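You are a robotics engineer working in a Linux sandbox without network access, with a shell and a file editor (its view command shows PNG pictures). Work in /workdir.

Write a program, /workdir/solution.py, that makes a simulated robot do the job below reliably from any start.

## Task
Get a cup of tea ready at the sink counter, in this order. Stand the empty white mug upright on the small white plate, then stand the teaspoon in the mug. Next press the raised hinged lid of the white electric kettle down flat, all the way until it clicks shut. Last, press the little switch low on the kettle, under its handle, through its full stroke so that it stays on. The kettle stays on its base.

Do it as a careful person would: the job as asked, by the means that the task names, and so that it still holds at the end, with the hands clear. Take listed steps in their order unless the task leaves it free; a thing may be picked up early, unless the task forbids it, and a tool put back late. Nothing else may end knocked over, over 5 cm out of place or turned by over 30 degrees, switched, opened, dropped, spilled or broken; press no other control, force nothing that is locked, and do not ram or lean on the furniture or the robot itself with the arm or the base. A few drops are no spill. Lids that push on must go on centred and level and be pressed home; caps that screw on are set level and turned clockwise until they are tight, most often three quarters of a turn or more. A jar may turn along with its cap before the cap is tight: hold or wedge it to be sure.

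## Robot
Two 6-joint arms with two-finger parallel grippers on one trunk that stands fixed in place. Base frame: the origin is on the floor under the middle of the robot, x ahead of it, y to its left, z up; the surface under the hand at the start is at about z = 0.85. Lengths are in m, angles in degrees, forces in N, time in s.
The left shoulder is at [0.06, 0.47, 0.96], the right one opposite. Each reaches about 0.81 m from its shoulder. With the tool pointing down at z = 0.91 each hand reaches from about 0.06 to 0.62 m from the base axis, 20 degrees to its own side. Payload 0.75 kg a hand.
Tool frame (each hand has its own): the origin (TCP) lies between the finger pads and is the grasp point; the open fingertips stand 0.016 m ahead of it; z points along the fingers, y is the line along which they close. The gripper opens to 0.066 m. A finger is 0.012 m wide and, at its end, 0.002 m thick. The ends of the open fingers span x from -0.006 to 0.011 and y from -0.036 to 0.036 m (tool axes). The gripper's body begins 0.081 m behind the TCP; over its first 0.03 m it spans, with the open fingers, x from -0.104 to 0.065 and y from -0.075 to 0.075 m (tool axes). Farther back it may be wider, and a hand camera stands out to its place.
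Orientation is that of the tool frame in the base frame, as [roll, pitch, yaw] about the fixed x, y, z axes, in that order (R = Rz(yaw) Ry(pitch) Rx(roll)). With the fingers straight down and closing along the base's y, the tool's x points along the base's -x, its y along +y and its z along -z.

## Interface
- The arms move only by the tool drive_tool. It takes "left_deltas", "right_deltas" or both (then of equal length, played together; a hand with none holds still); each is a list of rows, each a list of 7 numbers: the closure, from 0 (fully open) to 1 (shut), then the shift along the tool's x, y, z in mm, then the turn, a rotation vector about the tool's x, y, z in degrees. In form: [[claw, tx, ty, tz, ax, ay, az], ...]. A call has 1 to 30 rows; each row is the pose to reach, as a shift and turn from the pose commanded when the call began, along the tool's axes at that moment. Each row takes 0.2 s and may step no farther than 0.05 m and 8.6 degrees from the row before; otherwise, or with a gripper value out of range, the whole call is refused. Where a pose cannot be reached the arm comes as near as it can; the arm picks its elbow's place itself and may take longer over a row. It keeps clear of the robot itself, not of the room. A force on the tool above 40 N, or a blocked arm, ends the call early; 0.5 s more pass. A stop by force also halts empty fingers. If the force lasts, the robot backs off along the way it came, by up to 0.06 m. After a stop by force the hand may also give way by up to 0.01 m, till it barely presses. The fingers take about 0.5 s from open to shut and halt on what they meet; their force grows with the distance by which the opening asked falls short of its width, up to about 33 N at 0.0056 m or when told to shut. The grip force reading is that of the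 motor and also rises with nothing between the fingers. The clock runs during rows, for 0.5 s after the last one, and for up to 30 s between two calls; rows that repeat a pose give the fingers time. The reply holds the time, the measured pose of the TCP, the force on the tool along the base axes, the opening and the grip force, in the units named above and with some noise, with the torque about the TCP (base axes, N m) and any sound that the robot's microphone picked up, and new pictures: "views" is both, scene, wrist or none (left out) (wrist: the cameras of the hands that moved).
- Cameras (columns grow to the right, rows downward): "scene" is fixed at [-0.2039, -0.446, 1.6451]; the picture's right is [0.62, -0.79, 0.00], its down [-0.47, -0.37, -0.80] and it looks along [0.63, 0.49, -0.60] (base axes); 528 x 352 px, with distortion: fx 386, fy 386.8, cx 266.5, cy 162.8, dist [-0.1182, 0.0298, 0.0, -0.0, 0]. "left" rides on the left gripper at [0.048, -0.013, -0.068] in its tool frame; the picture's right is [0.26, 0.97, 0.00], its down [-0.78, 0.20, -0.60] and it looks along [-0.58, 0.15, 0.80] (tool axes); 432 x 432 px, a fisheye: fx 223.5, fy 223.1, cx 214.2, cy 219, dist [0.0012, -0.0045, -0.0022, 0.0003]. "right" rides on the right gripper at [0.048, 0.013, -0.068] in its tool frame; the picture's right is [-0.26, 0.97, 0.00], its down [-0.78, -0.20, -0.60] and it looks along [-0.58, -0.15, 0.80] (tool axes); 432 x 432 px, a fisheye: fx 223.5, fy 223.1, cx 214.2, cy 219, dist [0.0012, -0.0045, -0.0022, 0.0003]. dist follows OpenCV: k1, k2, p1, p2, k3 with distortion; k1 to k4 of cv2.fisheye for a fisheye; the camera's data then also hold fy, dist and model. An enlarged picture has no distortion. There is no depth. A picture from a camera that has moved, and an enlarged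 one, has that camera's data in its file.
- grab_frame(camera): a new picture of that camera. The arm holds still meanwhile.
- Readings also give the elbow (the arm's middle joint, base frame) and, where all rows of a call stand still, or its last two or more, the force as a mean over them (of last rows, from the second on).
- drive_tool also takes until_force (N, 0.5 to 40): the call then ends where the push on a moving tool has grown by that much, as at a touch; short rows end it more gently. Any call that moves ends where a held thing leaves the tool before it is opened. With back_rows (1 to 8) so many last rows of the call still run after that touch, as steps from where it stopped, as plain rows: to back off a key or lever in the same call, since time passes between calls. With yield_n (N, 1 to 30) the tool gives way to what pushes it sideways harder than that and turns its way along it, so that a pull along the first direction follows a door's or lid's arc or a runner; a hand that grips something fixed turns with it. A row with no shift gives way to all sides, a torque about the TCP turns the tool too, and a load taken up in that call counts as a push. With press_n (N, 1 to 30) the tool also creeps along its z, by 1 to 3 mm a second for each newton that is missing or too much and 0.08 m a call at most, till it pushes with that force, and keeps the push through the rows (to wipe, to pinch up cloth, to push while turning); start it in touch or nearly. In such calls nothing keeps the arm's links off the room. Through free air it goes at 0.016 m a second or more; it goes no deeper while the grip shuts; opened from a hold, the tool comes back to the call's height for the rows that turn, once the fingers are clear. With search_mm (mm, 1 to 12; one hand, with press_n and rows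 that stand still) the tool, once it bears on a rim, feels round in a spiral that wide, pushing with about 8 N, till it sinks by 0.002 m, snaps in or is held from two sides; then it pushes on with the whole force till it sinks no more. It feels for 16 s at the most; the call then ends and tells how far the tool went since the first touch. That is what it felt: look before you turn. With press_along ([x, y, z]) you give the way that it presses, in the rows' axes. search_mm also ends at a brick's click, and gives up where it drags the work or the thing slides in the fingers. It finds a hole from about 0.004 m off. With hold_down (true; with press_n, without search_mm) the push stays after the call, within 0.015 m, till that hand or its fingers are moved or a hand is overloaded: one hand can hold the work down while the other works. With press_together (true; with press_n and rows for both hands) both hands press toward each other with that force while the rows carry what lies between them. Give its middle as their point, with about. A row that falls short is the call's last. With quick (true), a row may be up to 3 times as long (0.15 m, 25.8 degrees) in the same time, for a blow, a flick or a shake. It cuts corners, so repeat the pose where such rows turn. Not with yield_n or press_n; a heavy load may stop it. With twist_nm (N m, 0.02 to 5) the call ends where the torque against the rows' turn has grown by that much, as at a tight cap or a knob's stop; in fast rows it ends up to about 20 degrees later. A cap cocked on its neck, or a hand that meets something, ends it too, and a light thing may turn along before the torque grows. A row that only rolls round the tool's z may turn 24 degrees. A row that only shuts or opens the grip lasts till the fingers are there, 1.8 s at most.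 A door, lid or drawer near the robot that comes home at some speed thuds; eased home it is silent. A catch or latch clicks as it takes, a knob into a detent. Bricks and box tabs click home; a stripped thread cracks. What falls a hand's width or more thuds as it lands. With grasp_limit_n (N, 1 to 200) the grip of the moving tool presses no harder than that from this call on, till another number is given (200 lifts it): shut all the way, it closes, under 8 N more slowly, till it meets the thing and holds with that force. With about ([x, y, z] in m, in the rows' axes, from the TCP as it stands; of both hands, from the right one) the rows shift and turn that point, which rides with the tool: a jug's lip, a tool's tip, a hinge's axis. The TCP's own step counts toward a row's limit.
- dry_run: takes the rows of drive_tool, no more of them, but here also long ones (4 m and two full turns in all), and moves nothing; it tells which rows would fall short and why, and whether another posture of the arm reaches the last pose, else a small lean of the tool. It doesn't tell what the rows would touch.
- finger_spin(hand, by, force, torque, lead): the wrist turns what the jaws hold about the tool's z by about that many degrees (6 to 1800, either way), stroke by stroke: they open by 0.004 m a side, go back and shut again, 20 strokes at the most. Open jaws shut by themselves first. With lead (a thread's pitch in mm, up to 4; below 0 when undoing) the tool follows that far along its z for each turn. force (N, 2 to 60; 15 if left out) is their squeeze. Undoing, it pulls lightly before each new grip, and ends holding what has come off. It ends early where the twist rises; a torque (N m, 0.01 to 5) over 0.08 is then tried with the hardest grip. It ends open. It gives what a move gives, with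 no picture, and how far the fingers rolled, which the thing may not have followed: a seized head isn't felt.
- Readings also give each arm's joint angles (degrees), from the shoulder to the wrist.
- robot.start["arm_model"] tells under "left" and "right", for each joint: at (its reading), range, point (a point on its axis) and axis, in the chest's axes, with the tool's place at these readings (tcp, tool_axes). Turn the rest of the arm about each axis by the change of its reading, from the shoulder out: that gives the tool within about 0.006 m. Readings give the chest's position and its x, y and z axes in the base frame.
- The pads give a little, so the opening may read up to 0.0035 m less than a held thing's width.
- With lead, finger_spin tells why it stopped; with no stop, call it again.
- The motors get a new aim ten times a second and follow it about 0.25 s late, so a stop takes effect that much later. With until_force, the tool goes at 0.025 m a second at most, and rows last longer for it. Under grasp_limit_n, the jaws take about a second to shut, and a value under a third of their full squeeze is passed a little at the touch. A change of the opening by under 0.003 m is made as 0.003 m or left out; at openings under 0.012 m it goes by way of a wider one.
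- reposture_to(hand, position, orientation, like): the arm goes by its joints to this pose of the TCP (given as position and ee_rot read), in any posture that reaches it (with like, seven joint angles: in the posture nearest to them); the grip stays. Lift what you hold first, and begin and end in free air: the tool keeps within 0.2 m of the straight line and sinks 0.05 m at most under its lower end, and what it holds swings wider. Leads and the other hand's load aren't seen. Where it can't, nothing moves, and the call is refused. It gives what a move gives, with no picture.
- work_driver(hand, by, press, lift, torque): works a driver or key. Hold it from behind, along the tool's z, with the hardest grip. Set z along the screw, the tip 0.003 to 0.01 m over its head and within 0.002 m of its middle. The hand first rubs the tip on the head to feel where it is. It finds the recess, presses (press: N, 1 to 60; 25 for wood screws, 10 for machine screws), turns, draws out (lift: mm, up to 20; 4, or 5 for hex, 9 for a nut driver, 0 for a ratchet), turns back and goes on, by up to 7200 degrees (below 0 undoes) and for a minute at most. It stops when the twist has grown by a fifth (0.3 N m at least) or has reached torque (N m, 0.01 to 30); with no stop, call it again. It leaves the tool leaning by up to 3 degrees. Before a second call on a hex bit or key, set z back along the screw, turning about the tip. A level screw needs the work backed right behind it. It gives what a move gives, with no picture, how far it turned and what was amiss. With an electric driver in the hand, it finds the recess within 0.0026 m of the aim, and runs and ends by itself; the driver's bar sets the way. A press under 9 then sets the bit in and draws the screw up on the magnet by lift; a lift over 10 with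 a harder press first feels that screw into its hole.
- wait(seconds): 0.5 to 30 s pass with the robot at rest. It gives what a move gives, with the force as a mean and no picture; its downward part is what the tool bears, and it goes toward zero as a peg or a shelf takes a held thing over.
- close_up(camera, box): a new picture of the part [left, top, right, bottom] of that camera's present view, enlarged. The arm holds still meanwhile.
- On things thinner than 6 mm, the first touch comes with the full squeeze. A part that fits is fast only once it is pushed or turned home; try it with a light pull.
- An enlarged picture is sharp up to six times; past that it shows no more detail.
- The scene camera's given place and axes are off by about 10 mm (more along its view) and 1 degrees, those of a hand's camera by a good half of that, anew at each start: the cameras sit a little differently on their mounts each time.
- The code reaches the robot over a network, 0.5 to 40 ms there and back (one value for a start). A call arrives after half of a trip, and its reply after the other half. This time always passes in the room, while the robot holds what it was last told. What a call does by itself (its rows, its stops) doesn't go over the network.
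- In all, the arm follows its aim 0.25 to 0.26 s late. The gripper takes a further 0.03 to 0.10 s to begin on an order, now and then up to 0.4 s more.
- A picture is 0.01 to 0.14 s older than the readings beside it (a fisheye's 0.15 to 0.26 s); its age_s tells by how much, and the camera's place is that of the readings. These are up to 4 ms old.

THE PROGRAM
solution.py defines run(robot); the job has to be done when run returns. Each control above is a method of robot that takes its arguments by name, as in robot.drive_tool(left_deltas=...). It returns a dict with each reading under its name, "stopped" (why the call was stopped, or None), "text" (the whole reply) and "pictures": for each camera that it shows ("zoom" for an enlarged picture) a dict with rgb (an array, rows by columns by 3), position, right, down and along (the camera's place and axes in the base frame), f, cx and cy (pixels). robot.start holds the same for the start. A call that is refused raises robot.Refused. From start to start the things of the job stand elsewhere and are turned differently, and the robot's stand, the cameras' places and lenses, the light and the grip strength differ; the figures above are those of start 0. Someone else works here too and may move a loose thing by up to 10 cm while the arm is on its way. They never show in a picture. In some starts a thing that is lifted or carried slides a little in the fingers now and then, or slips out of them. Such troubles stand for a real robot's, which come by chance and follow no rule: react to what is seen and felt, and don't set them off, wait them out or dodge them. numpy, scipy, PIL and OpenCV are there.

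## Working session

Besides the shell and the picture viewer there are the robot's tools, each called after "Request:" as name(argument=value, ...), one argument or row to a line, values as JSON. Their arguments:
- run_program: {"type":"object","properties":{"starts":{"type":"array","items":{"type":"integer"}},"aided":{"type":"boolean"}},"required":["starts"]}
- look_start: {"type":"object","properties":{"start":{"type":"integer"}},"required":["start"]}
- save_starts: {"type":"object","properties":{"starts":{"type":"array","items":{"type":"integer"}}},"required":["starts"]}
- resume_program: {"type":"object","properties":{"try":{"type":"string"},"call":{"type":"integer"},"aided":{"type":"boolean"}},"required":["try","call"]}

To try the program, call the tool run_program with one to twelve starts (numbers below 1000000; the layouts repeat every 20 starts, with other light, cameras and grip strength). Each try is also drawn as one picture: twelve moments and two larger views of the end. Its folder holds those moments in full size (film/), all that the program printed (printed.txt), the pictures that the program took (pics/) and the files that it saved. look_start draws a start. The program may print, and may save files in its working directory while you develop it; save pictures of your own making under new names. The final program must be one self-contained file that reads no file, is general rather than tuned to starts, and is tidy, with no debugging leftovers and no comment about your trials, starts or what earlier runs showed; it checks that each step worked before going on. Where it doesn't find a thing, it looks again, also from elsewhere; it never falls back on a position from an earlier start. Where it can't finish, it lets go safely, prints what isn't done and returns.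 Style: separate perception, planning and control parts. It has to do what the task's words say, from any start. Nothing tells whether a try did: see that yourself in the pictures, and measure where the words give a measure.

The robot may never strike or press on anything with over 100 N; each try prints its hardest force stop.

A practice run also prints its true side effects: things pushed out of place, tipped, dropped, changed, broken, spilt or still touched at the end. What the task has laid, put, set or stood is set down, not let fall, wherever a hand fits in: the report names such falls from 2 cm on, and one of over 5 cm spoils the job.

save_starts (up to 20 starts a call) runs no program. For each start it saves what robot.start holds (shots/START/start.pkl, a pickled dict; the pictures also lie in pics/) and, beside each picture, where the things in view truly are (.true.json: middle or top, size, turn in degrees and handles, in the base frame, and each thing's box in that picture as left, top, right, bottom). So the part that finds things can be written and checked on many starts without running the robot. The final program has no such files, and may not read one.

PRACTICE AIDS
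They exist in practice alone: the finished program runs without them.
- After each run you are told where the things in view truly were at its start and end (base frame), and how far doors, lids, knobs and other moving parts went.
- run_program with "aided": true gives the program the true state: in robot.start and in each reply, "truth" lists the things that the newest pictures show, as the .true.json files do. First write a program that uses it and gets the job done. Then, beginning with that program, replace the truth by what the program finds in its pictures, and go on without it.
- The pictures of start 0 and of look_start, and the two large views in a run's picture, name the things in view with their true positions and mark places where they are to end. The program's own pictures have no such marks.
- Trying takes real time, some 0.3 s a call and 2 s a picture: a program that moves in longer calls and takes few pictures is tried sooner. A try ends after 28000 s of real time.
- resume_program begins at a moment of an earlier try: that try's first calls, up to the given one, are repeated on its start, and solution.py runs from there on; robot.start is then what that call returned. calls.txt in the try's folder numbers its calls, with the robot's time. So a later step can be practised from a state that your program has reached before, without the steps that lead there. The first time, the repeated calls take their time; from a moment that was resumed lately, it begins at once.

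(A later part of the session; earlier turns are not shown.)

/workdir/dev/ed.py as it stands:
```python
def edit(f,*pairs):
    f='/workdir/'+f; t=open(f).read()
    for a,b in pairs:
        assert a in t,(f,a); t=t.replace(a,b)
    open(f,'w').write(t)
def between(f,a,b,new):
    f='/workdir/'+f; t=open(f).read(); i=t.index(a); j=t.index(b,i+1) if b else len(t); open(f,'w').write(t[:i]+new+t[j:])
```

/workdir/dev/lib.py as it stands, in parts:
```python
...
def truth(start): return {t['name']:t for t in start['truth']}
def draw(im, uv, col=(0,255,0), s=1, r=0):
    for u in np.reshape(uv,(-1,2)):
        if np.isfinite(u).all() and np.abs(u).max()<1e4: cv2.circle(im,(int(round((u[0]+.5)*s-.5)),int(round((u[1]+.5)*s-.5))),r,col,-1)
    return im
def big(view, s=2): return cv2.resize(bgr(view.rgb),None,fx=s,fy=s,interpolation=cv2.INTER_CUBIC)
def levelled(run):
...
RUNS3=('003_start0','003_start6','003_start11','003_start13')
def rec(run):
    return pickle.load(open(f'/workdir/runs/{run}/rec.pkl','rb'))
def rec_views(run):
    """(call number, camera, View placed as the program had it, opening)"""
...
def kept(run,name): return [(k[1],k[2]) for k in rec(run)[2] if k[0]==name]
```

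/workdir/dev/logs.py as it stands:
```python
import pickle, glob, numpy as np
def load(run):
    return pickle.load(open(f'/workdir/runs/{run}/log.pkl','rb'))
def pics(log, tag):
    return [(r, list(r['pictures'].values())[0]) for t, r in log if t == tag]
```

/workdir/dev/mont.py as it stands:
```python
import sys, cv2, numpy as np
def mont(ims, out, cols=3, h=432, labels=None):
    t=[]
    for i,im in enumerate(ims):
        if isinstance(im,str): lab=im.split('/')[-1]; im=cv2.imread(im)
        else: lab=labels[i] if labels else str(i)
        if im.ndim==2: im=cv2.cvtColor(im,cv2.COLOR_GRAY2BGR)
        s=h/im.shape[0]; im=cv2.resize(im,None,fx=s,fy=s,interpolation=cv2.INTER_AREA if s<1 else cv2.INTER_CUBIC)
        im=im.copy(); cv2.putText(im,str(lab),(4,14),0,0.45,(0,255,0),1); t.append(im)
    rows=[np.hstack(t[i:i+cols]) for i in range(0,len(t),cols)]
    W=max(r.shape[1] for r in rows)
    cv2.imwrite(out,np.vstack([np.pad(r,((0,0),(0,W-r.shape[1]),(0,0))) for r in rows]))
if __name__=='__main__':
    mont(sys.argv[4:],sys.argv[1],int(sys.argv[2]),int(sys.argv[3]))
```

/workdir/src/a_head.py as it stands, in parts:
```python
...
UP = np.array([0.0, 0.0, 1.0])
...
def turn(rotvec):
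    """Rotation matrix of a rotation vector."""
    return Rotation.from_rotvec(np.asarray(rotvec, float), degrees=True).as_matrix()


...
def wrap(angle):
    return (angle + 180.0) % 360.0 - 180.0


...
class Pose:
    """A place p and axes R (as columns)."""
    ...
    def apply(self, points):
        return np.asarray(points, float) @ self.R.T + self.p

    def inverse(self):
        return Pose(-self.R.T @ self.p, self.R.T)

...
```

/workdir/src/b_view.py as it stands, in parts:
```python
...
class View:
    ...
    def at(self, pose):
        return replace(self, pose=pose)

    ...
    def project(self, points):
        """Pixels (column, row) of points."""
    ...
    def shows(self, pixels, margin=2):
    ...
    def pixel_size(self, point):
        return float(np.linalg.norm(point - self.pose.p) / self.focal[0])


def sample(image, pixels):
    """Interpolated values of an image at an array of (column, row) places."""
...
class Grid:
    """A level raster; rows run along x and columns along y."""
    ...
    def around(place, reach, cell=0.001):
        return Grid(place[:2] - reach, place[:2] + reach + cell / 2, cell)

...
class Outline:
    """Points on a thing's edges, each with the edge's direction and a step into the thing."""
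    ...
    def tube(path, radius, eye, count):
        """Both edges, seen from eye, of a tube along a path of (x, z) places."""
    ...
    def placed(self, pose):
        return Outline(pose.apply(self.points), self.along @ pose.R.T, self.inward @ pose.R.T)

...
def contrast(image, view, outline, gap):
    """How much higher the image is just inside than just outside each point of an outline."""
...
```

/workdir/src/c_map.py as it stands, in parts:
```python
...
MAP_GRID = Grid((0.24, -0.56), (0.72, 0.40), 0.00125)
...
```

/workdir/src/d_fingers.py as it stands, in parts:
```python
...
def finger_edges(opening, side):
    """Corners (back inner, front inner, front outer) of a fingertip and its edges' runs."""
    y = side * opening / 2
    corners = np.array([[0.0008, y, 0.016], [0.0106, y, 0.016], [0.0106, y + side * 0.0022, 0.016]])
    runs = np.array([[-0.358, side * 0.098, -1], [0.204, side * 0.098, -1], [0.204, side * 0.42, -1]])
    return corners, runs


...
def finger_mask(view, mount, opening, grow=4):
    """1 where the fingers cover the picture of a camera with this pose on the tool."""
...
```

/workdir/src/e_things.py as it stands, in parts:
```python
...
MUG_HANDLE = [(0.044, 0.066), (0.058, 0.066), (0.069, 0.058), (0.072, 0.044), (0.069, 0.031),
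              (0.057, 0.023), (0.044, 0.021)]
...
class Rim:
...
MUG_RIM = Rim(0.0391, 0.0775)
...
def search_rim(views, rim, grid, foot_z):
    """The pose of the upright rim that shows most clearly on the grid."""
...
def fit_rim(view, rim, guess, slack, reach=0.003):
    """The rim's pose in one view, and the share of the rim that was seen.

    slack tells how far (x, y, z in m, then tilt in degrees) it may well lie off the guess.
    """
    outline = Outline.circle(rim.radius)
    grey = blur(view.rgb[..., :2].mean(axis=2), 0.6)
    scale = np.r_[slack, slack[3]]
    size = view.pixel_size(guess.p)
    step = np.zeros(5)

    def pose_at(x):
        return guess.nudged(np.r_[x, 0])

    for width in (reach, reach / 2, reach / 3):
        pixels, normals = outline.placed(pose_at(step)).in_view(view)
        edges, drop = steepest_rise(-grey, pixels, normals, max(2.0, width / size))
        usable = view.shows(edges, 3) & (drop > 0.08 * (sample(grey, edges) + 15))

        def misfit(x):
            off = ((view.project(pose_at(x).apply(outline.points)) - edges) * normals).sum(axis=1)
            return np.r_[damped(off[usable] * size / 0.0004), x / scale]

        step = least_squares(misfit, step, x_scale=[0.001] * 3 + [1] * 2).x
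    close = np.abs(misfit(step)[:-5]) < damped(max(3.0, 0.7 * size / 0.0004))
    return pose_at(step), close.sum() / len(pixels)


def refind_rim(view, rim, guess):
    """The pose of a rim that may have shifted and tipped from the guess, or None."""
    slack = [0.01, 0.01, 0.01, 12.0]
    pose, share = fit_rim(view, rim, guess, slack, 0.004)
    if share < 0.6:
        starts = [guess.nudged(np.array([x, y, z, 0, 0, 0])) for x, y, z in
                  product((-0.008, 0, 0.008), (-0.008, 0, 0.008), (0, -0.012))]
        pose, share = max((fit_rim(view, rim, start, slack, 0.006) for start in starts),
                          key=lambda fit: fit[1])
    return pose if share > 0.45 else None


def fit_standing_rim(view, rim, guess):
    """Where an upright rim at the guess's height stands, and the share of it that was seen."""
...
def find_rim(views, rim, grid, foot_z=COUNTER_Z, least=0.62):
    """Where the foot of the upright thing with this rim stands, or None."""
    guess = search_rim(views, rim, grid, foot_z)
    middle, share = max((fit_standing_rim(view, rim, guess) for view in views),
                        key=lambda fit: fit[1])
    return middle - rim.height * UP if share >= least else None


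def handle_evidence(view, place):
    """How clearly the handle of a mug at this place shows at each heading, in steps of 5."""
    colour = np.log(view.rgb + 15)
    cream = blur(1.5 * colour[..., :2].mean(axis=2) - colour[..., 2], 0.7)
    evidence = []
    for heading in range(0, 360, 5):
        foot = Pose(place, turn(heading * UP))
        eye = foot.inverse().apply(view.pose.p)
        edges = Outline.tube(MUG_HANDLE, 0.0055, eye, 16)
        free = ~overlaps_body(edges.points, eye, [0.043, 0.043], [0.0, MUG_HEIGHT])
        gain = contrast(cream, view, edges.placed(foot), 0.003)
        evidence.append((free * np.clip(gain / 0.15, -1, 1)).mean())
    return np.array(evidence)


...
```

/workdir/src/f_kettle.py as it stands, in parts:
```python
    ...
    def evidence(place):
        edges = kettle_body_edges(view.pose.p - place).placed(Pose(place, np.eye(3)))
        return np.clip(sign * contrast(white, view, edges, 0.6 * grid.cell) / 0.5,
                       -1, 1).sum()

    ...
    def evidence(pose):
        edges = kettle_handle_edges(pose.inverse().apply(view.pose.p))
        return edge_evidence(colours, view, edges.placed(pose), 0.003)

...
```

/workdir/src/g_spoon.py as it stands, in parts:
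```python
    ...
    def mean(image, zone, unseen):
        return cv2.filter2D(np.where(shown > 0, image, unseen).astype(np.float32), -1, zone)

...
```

```bash
cd /workdir && cat dev/lib.py dev/aid.py dev/trace.py dev/rec.py dev/mk.sh dev/ed.py dev/pv.py dev/t20.py dev/t18.py; ls runs runs/006*
```

```text
import glob, sys, json, pickle, time
sys.path.insert(0,'/workdir/dev')
for f in sorted(glob.glob('/workdir/src/*.py')):
    exec(compile(open(f).read(), f, 'exec'))
from logs import *
from mont import mont
np.set_printoptions(precision=3, suppress=True, linewidth=170)
def read_pose(r,h): return Pose(np.array(r[h+'_position']), Rotation.from_euler('xyz', r[h+'_ee_rot'], degrees=True).as_matrix())
def bgr(a): return np.clip(a,0,255).astype(np.uint8)[...,::-1].copy()
def truth(start): return {t['name']:t for t in start['truth']}
def draw(im, uv, col=(0,255,0), s=1, r=0):
    for u in np.reshape(uv,(-1,2)):
        if np.isfinite(u).all() and np.abs(u).max()<1e4: cv2.circle(im,(int(round((u[0]+.5)*s-.5)),int(round((u[1]+.5)*s-.5))),r,col,-1)
    return im
def big(view, s=2): return cv2.resize(bgr(view.rgb),None,fx=s,fy=s,interpolation=cv2.INTER_CUBIC)
def levelled(run):
    import os
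    s,log=load(run); f=f'/workdir/runs/{run}/lev.pkl'
    tiles=[View.of(p) for r,p in pics(log,'tile')]; given=tiles[0].pose
    hv=[(tag,list(r['pictures'])[0],View.of(list(r['pictures'].values())[0])) for tag,r in log if tag in('fing','kv','mv')]
    if os.path.exists(f): p,R,H=pickle.load(open(f,'rb')); pose=Pose(p,R); H=[Pose(*x) for x in H]
    else:
        use=[View.of(s['pictures']['right']),hv[0][2],hv[7][2]]; pose=given
        for it in range(2):
            M=CounterMap([t.at(pose) for t in tiles]); pose=level_scene(pose,given,[M.locate(v) for v in use],[v.pose for v in use])
        M=CounterMap([t.at(pose) for t in tiles]); H=[M.locate(v).view.pose for _,_,v in hv]
        pickle.dump((pose.p,pose.R,[(x.p,x.R) for x in H]),open(f,'wb'))
    return s,log,pose,[t.at(pose) for t in tiles],[(a,b,v.at(x)) for (a,b,v),x in zip(hv,H)]
RUNS3=('003_start0','003_start6','003_start11','003_start13')
def rec(run):
    return pickle.load(open(f'/workdir/runs/{run}/rec.pkl','rb'))
def rec_views(run):
    """(call number, camera, View placed as the program had it, opening)"""
    s,log,keeps=rec(run); scene=None; out=[]
    sc=[k for k in keeps if k[0]=='scene']
    scene=Pose(*sc[-1][2][0]) if sc else None
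    mounts={k[2][0]:Pose(*k[2][1]) for k in keeps if k[0]=='mount'}
    hv={k[1]:k[2] for k in keeps if k[0]=='view'}
    for i,(name,kw,r) in enumerate(log,1):
        for cam,p in (r.get('pictures') or {}).items():
            v=View.of(p); cam=kw.get('camera',cam)
            if cam=='scene': out.append((i,cam,v.at(scene) if scene else v,None))
            elif i in hv: out.append((i,cam,replace(v.at(Pose(*hv[i][1])),hidden=finger_mask(v,mounts[cam],hv[i][2]) if cam in mounts else None),hv[i][2]))
            else: out.append((i,cam,v,r.get(cam+'_gripper_width')))
    return out
def kept(run,name): return [(k[1],k[2]) for k in rec(run)[2] if k[0]==name]
# ---- dev: true spoon pose as a stand-in
def _truth(name):
    for _, _, r in _REC.log[::-1] + [(0, 0, _REC.start)]:
        for t in r.get('truth') or []:
            if t['name'] == name: return t
_JOB = []
def find_spoon(views, grid):
    t = _truth('teaspoon'); off = (_JOB[0].plate - _truth('small enamel plate')['centre']) * [1, 1, 0]
    P = Pose(np.array(t['centre']) * [1, 1, 0] + off + COUNTER_Z * UP, turn([0, 0, t['yaw']]))
    P2, share = fit_on_counter([v for v in views if v.shows(v.project(P.p))] or views, spoon_edges, P, 0.003)
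    keep('spoon', P2); return P2
_init = Job.__init__
def _i(s, r): _init(s, r); _JOB[:] = [s]
Job.__init__ = _i
def _watch(s, arm):
    arm.sight(s.counter); s.scene.close_up(box_around(s.mug.foot, 0.09, 0.2)); note('truth', _truth('teaspoon'))
Job.watch = _watch
# ---- dev tracing (not part of the final program)
def _fmt(x):
    if isinstance(x, Pose): return 'P' + str(np.round(1000 * x.p, 1).tolist()) + 'h%.0f' % heading_of(x.R[:, 0]) + 'z' + str(np.round(x.R[:, 2], 2).tolist())
    if isinstance(x, Mug): return 'Mug%s %s' % (np.round(1000 * x.foot, 1).tolist(), x.handle)
    if isinstance(x, MugMove): return 'Move %s tilt %.0f y%+.0f %s %.0f %.0f m%.2f' % (x.side, angle_between(x.grip.R[:, 2], -UP), np.sign(x.grip.p[1]), 'top' if x.grip.R[0, 0] > 0 else 'und', x.pick_heading, x.place_heading, x.merit)
    if isinstance(x, np.ndarray): return str(np.round(x * (1000 if x.size == 3 else 1), 1).tolist()) if x.size < 7 else 'arr'
    if isinstance(x, (float, np.floating)): return '%.3g' % x
    if isinstance(x, tuple): return '(' + ', '.join(_fmt(y) for y in x) + ')'
    if isinstance(x, (View, Arm, list)): return type(x).__name__
    return str(x)[:90]
def _trace(owner, name, before=False):
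    f = getattr(owner, name) if owner else globals()[name]
    def g(*a, **k):
        if before: note('>', name, *[_fmt(x) for x in a[1:] if isinstance(x, (Trouble, str))])
        out = f(*a, **k)
        if not before: note(name, _fmt(out))
        return out
    setattr(owner, name, g) if owner else globals().__setitem__(name, g)
for _n in ('find_kettle', 'refine_kettle', 'find_jug_flank', 'find_mug', 'find_spoon', 'plan_mug_onto_plate', 'plan_lid_push', 'plan_switch_push', 'lid_angle', 'lamp_is_lit'): _trace(None, _n)
for _n in ('stand_mug_on_plate', 'stand_spoon_in_mug', 'shut_lid', 'switch_on', 'recover', 'withdraw'): _trace(Job, _n, True)
def _wrap(owner, name):
    def deco(g):
        f = getattr(owner, name) if owner else globals()[name]
        h = lambda *a, **k: g(f, *a, **k)
        setattr(owner, name, h) if owner else globals().__setitem__(name, h)
    return deco
_SH = []
@_wrap(None, 'fit_rim')
def _(f, *a, **k):
    out = f(*a, **k); _SH.append(round(float(out[1]), 2)); return out
@_wrap(None, 'find_rim')
def _(f, views, rim, *a, **k):
    del _SH[:]; out = f(views, rim, *a, **k); note('  rim', 'plate' if rim is PLATE_RIM else 'mug', _fmt(out) if rim is PLATE_RIM else '', _SH); return out
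@_wrap(None, 'refind_rim')
def _(f, view, rim, guess):
    del _SH[:]; out = f(view, rim, guess); note('held', _fmt(out), 'moved', out and np.round(guess.step_to(out) * [1000, 1000, 1000, 1, 1, 1], 1), max(_SH), len(_SH)); return out
@_wrap(None, 'calibrate_mount')
def _(f, views, opening, given):
    out = f(views, opening, given); note('mount', out and np.round(given.step_to(out) * [1000, 1000, 1000, 1, 1, 1], 1)); return out
_N = [0]
@_wrap(CounterMap, 'locate')
def _(f, *a, **k):
    out = f(*a, **k); _N[0] = out and len(out.points); return out
@_wrap(SceneCamera, 'map_counter')
def _(f, s, *a):
    out = f(s, *a); keep('scene', s.view.pose); note('scene', np.round(s.given_pose.step_to(s.view.pose) * [1000, 1000, 1000, 1, 1, 1], 1)); return out
@_wrap(Arm, 'sight')
def _(f, a, *r, **k):
    before = a.pose; v = f(a, *r, **k); keep('view', a.side, v.pose, a.opening); keep('mount', a.side, a.mount)
    note('  sight', a.side[0], _N[0], np.round(before.step_to(a.pose) * [1000, 1000, 1000, 1, 1, 1]).astype(int), 'tip', np.round(1000 * a.pose.apply(FINGERTIP)).astype(int), 'open %.1f' % (1000 * a.opening)); return v
@_wrap(Arm, 'press_down')
def _(f, a, *r):
    z = []; g = a.glide
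    def glide(*x): g(*x); z.append('%.1f/%.0f%s' % (1000 * (a.pose.apply(FINGERTIP)[2] - COUNTER_Z), a.reply[a.side + '_wrist_force'][2], '*' if a.reply.get('heard') else ''))
    z0 = a.pose.apply(FINGERTIP)[2]; a.glide = glide
    try: return f(a, *r)
    finally: del a.glide; note('press %.1f' % (1000 * (z0 - COUNTER_Z)), ' '.join(z))
@_wrap(Arm, '_send')
def _(f, a, rows):
    f(a, rows)
    if a.reply.get('heard') or a.reply['stopped']: note('!!', a.reply.get('heard'), a.reply['stopped'])
# ---- dev recorder (not part of the final program)
import pickle as _pk, traceback as _tb, builtins as _bi
class _Rec:
    def __init__(s, robot): s._r = robot; s.start = robot.start; s.Refused = robot.Refused; s.log = []
    def __getattr__(s, name):
        f = getattr(s._r, name)
        def g(**kw):
            rep = f(**kw); s.log.append((name, kw, rep)); return rep
        return g
_LOG = []
def note(*a):
    _LOG.append('[%d] ' % len(_REC.log) + ' '.join(str(np.round(x, 4).tolist()) if isinstance(x, (np.ndarray, float, np.floating)) else str(x) for x in a))
def keep(name, *a):
    _KEEP.append((name, len(_REC.log), [(x.p, x.R) if isinstance(x, Pose) else x for x in a]))
_KEEP = []
_run = run
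def run(robot):
    global _REC
    _REC = _Rec(robot); del _LOG[:]; del _KEEP[:]
    try: _run(_REC)
    except Exception: print(_tb.format_exc()[-900:])
    finally:
        open('notes.txt', 'w').write('\n'.join(_LOG) + '\n')
        _pk.dump((robot.start, _REC.log, _KEEP), open('rec.pkl', 'wb'))
#!/bin/bash
cd /workdir; cat src/*.py "$@" dev/trace.py dev/rec.py > solution.py; python -m py_compile solution.py && python -m pyflakes solution.py 2>/dev/null | head
def edit(f,*pairs):
    f='/workdir/'+f; t=open(f).read()
    for a,b in pairs:
        assert a in t,(f,a); t=t.replace(a,b)
    open(f,'w').write(t)
def between(f,a,b,new):
    f='/workdir/'+f; t=open(f).read(); i=t.index(a); j=t.index(b,i+1) if b else len(t); open(f,'w').write(t[:i]+new+t[j:])
import sys
exec(open('/workdir/dev/lib.py').read())
run=sys.argv[1]; vs=rec_views(run)
if len(sys.argv)<3: print([(i,c[0]) for i,c,v,o in vs]); sys.exit()
want=[int(x) for x in sys.argv[2].split(',')]
sel=[(i,v) for i,c,v,o in vs if i in want]
mont([bgr(v.rgb) for i,v in sel],'/workdir/view/a.png',int(sys.argv[3]) if len(sys.argv)>3 else 4,int(sys.argv[4]) if len(sys.argv)>4 else 400,[i for i,v in sel])
exec(open('/workdir/dev/lib.py').read())
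V0={i:v for i,c,v,o in rec_views('006_start0')}; V5={i:v for i,c,v,o in rec_views('006_start5')}
def stats(v,rim,pose):
    o=Outline.circle(rim.radius); px,n=o.placed(pose).in_view(v); g=blur(v.rgb[...,:2].mean(2),0.6)
    e,d=steepest_rise(-g,px,n,2.0); ok=v.shows(e,3); r=(d/(sample(g,e)+15))[ok]
    return int(ok.sum()),np.percentile(r,[10,25,50,75,90]).round(2),np.percentile(np.linalg.norm(e-px,axis=1)[ok],[50,75]).round(1)
I=np.eye(3); H=.85+MUG_RIM.height
for tag,v,p in (('scene',V0[14],[.4603,.1343,H]),('h23',V0[23],[.4603,.1343,H]),('false',V0[32],[.5176,.1302,H]),('moved',V0[32],[.375,.135,H]),('s5',V5[14],[.5,.197,H]),('h30',V5[30],[.499,.197,H]),('h34',V5[34],[.499,.196,H])):
    P,sh=fit_rim(v,MUG_RIM,Pose(np.array(p),I),[.008,.008,.008,1]); print(tag,round(sh,2),P.p,stats(v,MUG_RIM,P))
for tag,v,p in (('plate s',V0[13],[.3537,-.0981,.868]),('plate h',V5[22],[.3555,.0334,.868]),('plate h',V0[23],[.3537,-.0981,.868])):
    P,sh=fit_rim(v,PLATE_RIM,Pose(np.array(p),I),[.008,.008,.008,1]); print(tag,round(sh,2),P.p,stats(v,PLATE_RIM,P))
for run in RUNS3[1:2]:
    s,log,pose,tl,hv=levelled(run); f=find_rim(tl,MUG_RIM,MAP_GRID)
    for v in (tl[2],hv[7][2],hv[10][2]):
        P,sh=fit_rim(v,MUG_RIM,Pose(f+MUG_RIM.height*UP,I),[.008,.008,.008,1]); print(run,round(sh,2),stats(v,MUG_RIM,P))
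v=V5[38]; g=Pose(np.array([.498,.199,H+.024]),I); P,sh=fit_rim(v,MUG_RIM,g,[.01,.01,.01,12],0.004); print(g.step_to(P),sh,stats(v,MUG_RIM,P))
im=big(v,2); draw(im,v.project(g.apply(Outline.circle(MUG_RIM.radius).points)),(0,0,255),2,1); draw(im,v.project(P.apply(Outline.circle(MUG_RIM.radius).points)),(0,255,0),2,1)
im[cv2.resize(v.hidden,None,fx=2,fy=2)>.5]//=2; cv2.imwrite('/workdir/view/a.png',im[150:700,300:850])
exec(open('/workdir/dev/lib.py').read())
def report(tag,views,grid,t):
    t0=time.time(); out=[]
    for score,g in search_spoon(views,grid):
        sh=[v for v in views if v.shows(v.project(g.p))]
        if not sh: continue
        p,share=fit_on_counter(sh,spoon_edges,g,0.003)
        good=level_distance(p.p,t['centre'])<0.018 and abs(wrap(heading_of(p.R[:,0])-t['yaw']))<10
        out.append((round(score+3*share,2),round(float(score),2),round(float(share),2),good,p))
    out.sort(key=lambda o:-o[0]); G=[o for o in out if o[3]]; B=[o for o in out if not o[3]]
    print(tag,'good',[float(x) for x in G[0][:3]] if G else None, (np.round(1000*(G[0][4].p-t['centre'])[:2]),round(wrap(heading_of(G[0][4].R[:,0])-t['yaw']),1)) if G else '','bad',([float(x) for x in B[0][:3]],B[0][4].p[:2]) if B else None,f'{time.time()-t0:.1f}s')
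if __name__=='__main__':
  for run in RUNS3:
    s,log,pose,tl,hv=levelled(run); t=truth(s)['teaspoon']
    report(run+' tiles',tl,MAP_GRID,t)
    g=read_pose(s,'right').inverse()@View.of(s['pictures']['right']).pose
    for j in (0,5): v=hv[j][2]; report('  hand',[replace(v,hidden=finger_mask(v,g,.066,14))],MAP_GRID,t)
    v=CounterMap(tl).locate(View.of(s['pictures']['right'])).view; print('  jug',find_jug_flank(v),truth(s)['water jug']['centre'][1]+.0485)
  vs=rec_views('005_start0'); report('005',[v for i,c,v,o in vs if i in (4,5,6)],MAP_GRID,truth(rec('005_start0')[0])['teaspoon'])
runs:
002_start0
003_start0
003_start11
003_start13
003_start6
004_start13
005_start0
006_start0
006_start5

runs/006_start0:
calls.txt
film
film.png
notes.txt
pics
printed.txt
rec.pkl
solution.py

runs/006_start5:
calls.txt
film
film.png
notes.txt
pics
printed.txt
rec.pkl
solution.py
```

```bash
cd /workdir && rm -f view/a.png && cat > dev/t21.py <<'EOF'
exec(open('/workdir/dev/lib.py').read())
V5={i:(v,o) for i,c,v,o in rec_views('006_start5')}
mounts={k[1][0]:Pose(*k[1][1]) for k in kept('006_start5','mount')}
ims=[]
for i in (22,30,38):
    v,o=V5[i]; m=finger_mask(v,mounts['left'],o)
    im=np.clip(big(v,1.5).astype(float)*1.6,0,255).astype(np.uint8); c,_=cv2.findContours((cv2.resize(m,None,fx=1.5,fy=1.5)>.5).astype(np.uint8),cv2.RETR_LIST,cv2.CHAIN_APPROX_NONE); cv2.drawContours(im,c,-1,(0,255,0),1); ims.append(im); print(i,o)
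cv2.imwrite('/workdir/view/a.png',np.hstack(ims))
EOF
python dev/t21.py; cat runs/006_start5/notes.txt
```

```text
22 0.0661
30 0.0339
38 0.0053
[3] mount [4.1, -0.8, -3.3, 0.2, 0.3, -0.5]
[7] mount [-1.2, 2.1, -0.9, -0.2, -0.8, -0.2]
[14] scene [-0.4, -6.2, 2.6, 1.4, 0.3, -0.0]
[14] find_jug_flank -0.506
[16] refine_kettle P[582.2, -26.1, 850.0]h-81z[0.0, 0.0, 1.0]
[16] find_kettle P[582.2, -26.1, 850.0]h-81z[0.0, 0.0, 1.0]
[16] > stand_mug_on_plate
[16]   rim plate [355.5, 33.4, 850.0] [0.42, 1.0, 0.52]
[16]   rim mug  [0.0, 0.16, 0.16]
[16] find_mug None
[16]   rim mug  [0.0, 0.0, 1.0]
[16] find_mug Mug[500.3, 197.2, 850.0] None
[16] plan_mug_onto_plate Move left tilt 25 y+1 top -52 -76 m0.91
[22]   sight l 356 [-1, 0, -1, -2, 2, 1] tip [532, 216, 999] open 66.1
[22]   rim mug  [0.85]
[22] find_mug Mug[499.4, 196.7, 850.0] None
[30]   sight l 232 [0, 0, 0, 0, 0, 0] tip [531, 215, 950] open 33.9
[30]   rim mug  [0.71]
[30] find_mug Mug[499.3, 196.6, 850.0] None
[34]   sight l 148 [0, 0, 0, 0, 0, 0] tip [530, 214, 907] open 33.9
[34]   rim mug  [0.64]
[34] find_mug Mug[498.9, 196.0, 850.0] None
[38]   sight l 169 [0, 0, 0, 0, 0, 0] tip [529, 217, 931] open 5.3
[38] held None moved None 0.44 19
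[38] > recover the mug is not in the hand
[38] > withdraw
```

View /workdir/view/a.png

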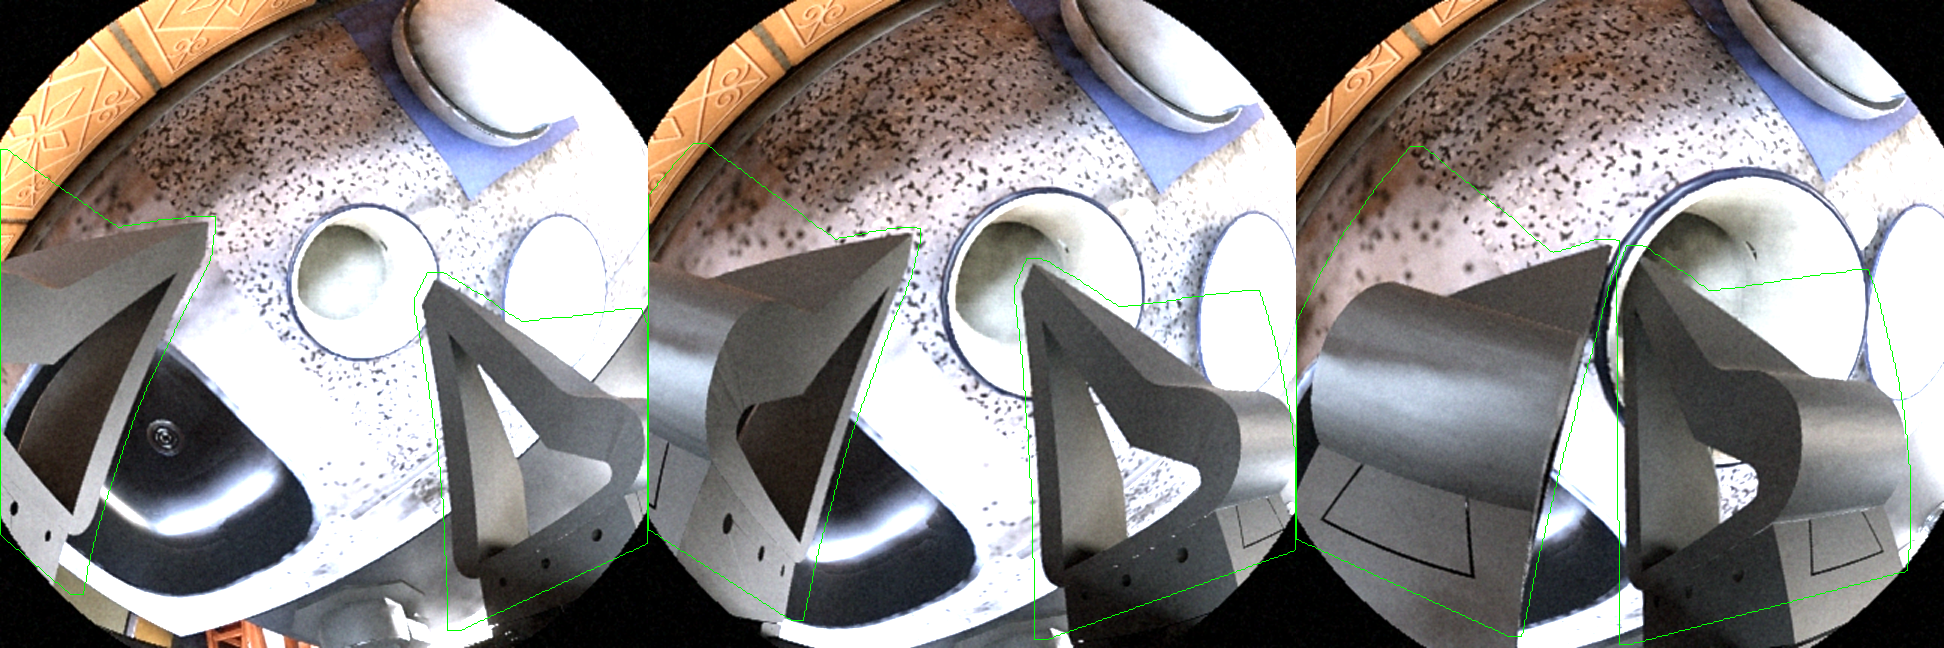

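```bash
cd /workdir && rm -f view/a.png && cat > dev/t21.py <<'EOF'
exec(open('/workdir/dev/lib.py').read())
V5={i:(v,o) for i,c,v,o in rec_views('006_start5')}
mounts={k[1][0]:Pose(*k[1][1]) for k in kept('006_start5','mount')}
M=mounts['left']
# triangulate corners from the three openings (pixels in the montage)
def tri(obs,side):
    def f(x):
        return np.concatenate([V5[i][0].at(M).project(x+[0,side*V5[i][1]/2,0])-(np.array(p)-[648*k,0])/1.5 for k,i,p in obs])
    r=least_squares(f,[0.02,side*0.02,-0.04]); return r.x,r.fun
print('right side: junction', tri([(0,22,(597,398)),(1,30,(1190,390)),(2,38,(1762,370))],1))
print('right side: far end', tri([(1,30,(1278,395)),(2,38,(1868,380))],1))
print('right side: far end low', tri([(1,30,(1283,480)),(2,38,(1885,505))],1))
print('left junction', tri([(0,22,(90,303)),(1,30,(770,308)),(2,38,(1590,335))],-1))
print('left far', tri([(1,30,(655,280)),(2,38,(1440,293))],-1))
for s in (1,-1): print(finger_edges(0,s))
EOF
python dev/t21.py
```

```text
right side: junction (array([ 0.025,  0.01 , -0.042]), array([ 0.306, -0.6  ,  0.065, -1.842, -0.284,  1.987]))
right side: far end (array([ 0.033,  0.015, -0.051]), array([ 0.189, -0.871, -0.148,  0.684]))
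right side: far end low (array([ 0.025,  0.021, -0.06 ]), array([ 1.36 ,  4.444, -0.798, -3.546]))
left junction (array([ 0.019, -0.007, -0.036]), array([-16.875,  -7.511,  27.915,   4.377, -14.27 ,   2.026]))
left far (array([ 0.032, -0.018, -0.05 ]), array([ 1.438, -6.186, -1.145,  5.2  ]))
(array([[0.001, 0.   , 0.016],
       [0.011, 0.   , 0.016],
       [0.011, 0.002, 0.016]]), array([[-0.358,  0.098, -1.   ],
       [ 0.204,  0.098, -1.   ],
       [ 0.204,  0.42 , -1.   ]]))
(array([[ 0.001,  0.   ,  0.016],
       [ 0.011,  0.   ,  0.016],
       [ 0.011, -0.002,  0.016]]), array([[-0.358, -0.098, -1.   ],
       [ 0.204, -0.098, -1.   ],
       [ 0.204, -0.42 , -1.   ]]))
```

```bash
cd /workdir && rm -f view/a.png && cat > /tmp/e.py <<'EOF'
exec(open('/workdir/dev/ed.py').read())
between('src/d_fingers.py','def finger_mask','def calibrate_mount','''def finger_mask(view, mount, opening, grow=5):
    """1 where the fingers cover the picture of a camera with this pose on the tool."""
    mask = np.zeros(view.rgb.shape[:2], np.uint8)
    share = np.linspace(0, 1, 12)[:, None, None]
    for side in (1, -1):
        corners, runs = finger_edges(opening, side)
        wedge = corners + share * runs * [[0.085], [0.06], [0.06]]
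        knuckle = [(x, side * (opening / 2 + y), z) for y in (0.006, 0.016, 0.026) for x, z in
                   ((0.020, -0.040), (0.027, -0.043), (0.033, -0.052), (0.03, -0.07), (-0.03, -0.07))]
        for part in (wedge, knuckle):
            pixels = view.at(mount).project(np.reshape(part, (-1, 3))).round().astype(np.int32)
            cv2.fillConvexPoly(mask, cv2.convexHull(pixels), 1)
    return cv2.dilate(mask, np.ones((2 * grow + 1, 2 * grow + 1))).astype(np.float32)


''')
EOF
python /tmp/e.py; cat > dev/t21.py <<'EOF'
exec(open('/workdir/dev/lib.py').read())
V5={i:(v,o) for i,c,v,o in rec_views('006_start5')}
mounts={k[1][0]:Pose(*k[1][1]) for k in kept('006_start5','mount')}
ims=[]
for i in (22,30,38):
    v,o=V5[i]; m=finger_mask(v,mounts['left'],o)
    im=np.clip(big(v,1.2).astype(float)*1.6,0,255).astype(np.uint8); c,_=cv2.findContours((cv2.resize(m,None,fx=1.2,fy=1.2)>.5).astype(np.uint8),cv2.RETR_LIST,cv2.CHAIN_APPROX_NONE); cv2.drawContours(im,c,-1,(0,255,0),1); ims.append(im); print(i,o)
cv2.imwrite('/workdir/view/a.png',np.hstack(ims))
EOF
python dev/t21.py
```

```text
22 0.0661
30 0.0339
38 0.0053
```

View /workdir/view/a.png

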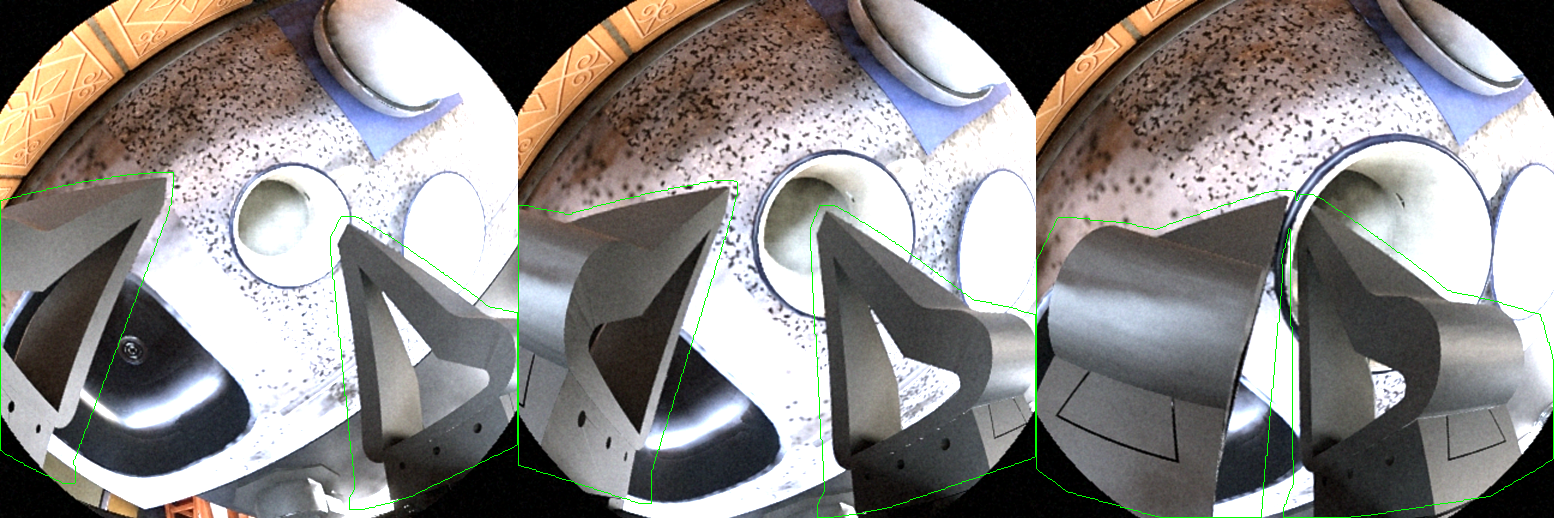

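```bash
cd /workdir && cat > /tmp/e.py <<'EOF'
exec(open('/workdir/dev/ed.py').read())
edit('src/e_things.py',
 ("(drop > 0.08 * (sample(grey, edges) + 15))","(drop > 0.25 * (sample(grey, edges) + 15))"),
 ("    return pose_at(step), close.sum() / len(pixels)","    return pose_at(step), close.sum() / max(view.shows(pixels, 3).sum(), 0.5 * len(pixels))"),
 ("and the share of the rim that was seen.","and the share of its part in view that agrees."),
 ("    if share < 0.6:\n        starts","    if share < 0.85:\n        starts"),
 ("return pose if share > 0.45 else None","return pose if share > 0.6 else None"),
 ("""        gain = contrast(cream, view, edges.placed(foot), 0.003)
        evidence.append((free * np.clip(gain / 0.15, -1, 1)).mean())""",
  """        free &= view.shows(view.project(foot.apply(edges.points)))
        gain = contrast(cream, view, edges.placed(foot), 0.003)
        evidence.append((free * np.clip(gain / 0.15, -1, 1)).sum() / max(free.sum(), 14))"""))
EOF
python /tmp/e.py; cat > dev/t22.py <<'EOF'
exec(open('/workdir/dev/lib.py').read())
ims=[]
for run in ('006_start0','006_start5'):
    s=rec(run)[0]; t=truth(s); name=[k for k in t if 'mug' in k and 'grounds' not in k][0]; print(run,t[name]['yaw'],t[name]['centre'])
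    for i,c,v,o in rec_views(run):
        if i<12: continue
        g=Grid.around(np.array(t[name]['centre']),0.16)
        guess=search_rim([v],MUG_RIM,g,.85); m,sh=fit_standing_rim(v,MUG_RIM,guess); f=m-MUG_RIM.height*UP
        if sh<.3: print(i,c,round(sh,2)); continue
        e=handle_evidence(v,f); o2=np.sort(np.where(np.abs(wrap(5*np.arange(72)-5*e.argmax()))>25,e,-1))[-1]
        print(i,c,round(sh,2),f,5*e.argmax(),e.max().round(2),o2.round(2))
        im=big(v,2); px=v.project(f+.04*UP); H=Pose(f,turn(5*e.argmax()*UP)); ed=Outline.tube(MUG_HANDLE,0.0055,H.inverse().apply(v.pose.p),16); draw(im,v.project(H.apply(ed.points)),(0,0,255),2,1)
        r=int(0.1/v.pixel_size(f)*2); ims.append(cv2.getRectSubPix(im,(2*r,2*r),tuple(2*px)))
for run in RUNS3:
    s,log,pose,tl,hv=levelled(run); t=truth(s); name=[k for k in t if 'mug' in k and 'grounds' not in k][0]; print(run,t[name]['yaw'])
    for v in (tl[2],hv[7][2],hv[10][2]):
        f=find_rim([v],MUG_RIM,MAP_GRID)
        if f is None: print('none'); continue
        e=handle_evidence(v,f); o2=np.sort(np.where(np.abs(wrap(5*np.arange(72)-5*e.argmax()))>25,e,-1))[-1]; print('  ',5*e.argmax(),e.max().round(2),o2.round(2))
mont(ims,'/workdir/view/a.png',4,330)
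EOF
rm -f view/a.png; python dev/t22.py
```

```text
006_start0 -60.0 [0.47, 0.12, 0.889]
12 scene 0.0
13 scene 0.98 [0.46  0.134 0.85 ] 300 1.0 0.33
14 scene 1.0 [0.46  0.134 0.85 ] 295 1.0 0.34
15 scene 0.44 [0.462 0.136 0.85 ] 295 0.98 0.29
16 scene 1.0 [0.461 0.134 0.85 ] 295 1.0 0.31
23 left 1.0 [0.46  0.134 0.85 ] 300 0.62 0.22
32 left 1.0 [0.374 0.135 0.85 ] 5 0.43 0.3
006_start5 -91.0 [0.5, 0.181, 0.889]
12 scene 0.0
13 scene 0.62 [0.477 0.151 0.85 ] 310 0.2 0.19
14 scene 1.0 [0.5   0.197 0.85 ] 270 0.77 0.37
15 scene 0.33 [0.477 0.153 0.85 ] 90 0.26 0.15
16 scene 1.0 [0.5   0.197 0.85 ] 270 0.74 0.37
22 left 1.0 [0.499 0.197 0.85 ] 270 0.58 0.28
30 left 1.0 [0.499 0.197 0.85 ] 270 0.63 0.22
34 left 1.0 [0.499 0.196 0.85 ] 270 0.61 0.39
38 left 0.0
003_start0 -60.0
   295 1.0 0.29
   295 0.81 0.22
   300 0.36 0.23
003_start6 -139.0
   220 0.21 0.21
   220 1.0 0.25
   220 0.99 0.21
003_start11 -44.0
   315 1.0 0.38
none
   185 0.3 0.21
003_start13 -79.0
   280 0.64 0.21
   280 0.55 0.5
   280 0.78 0.34
```

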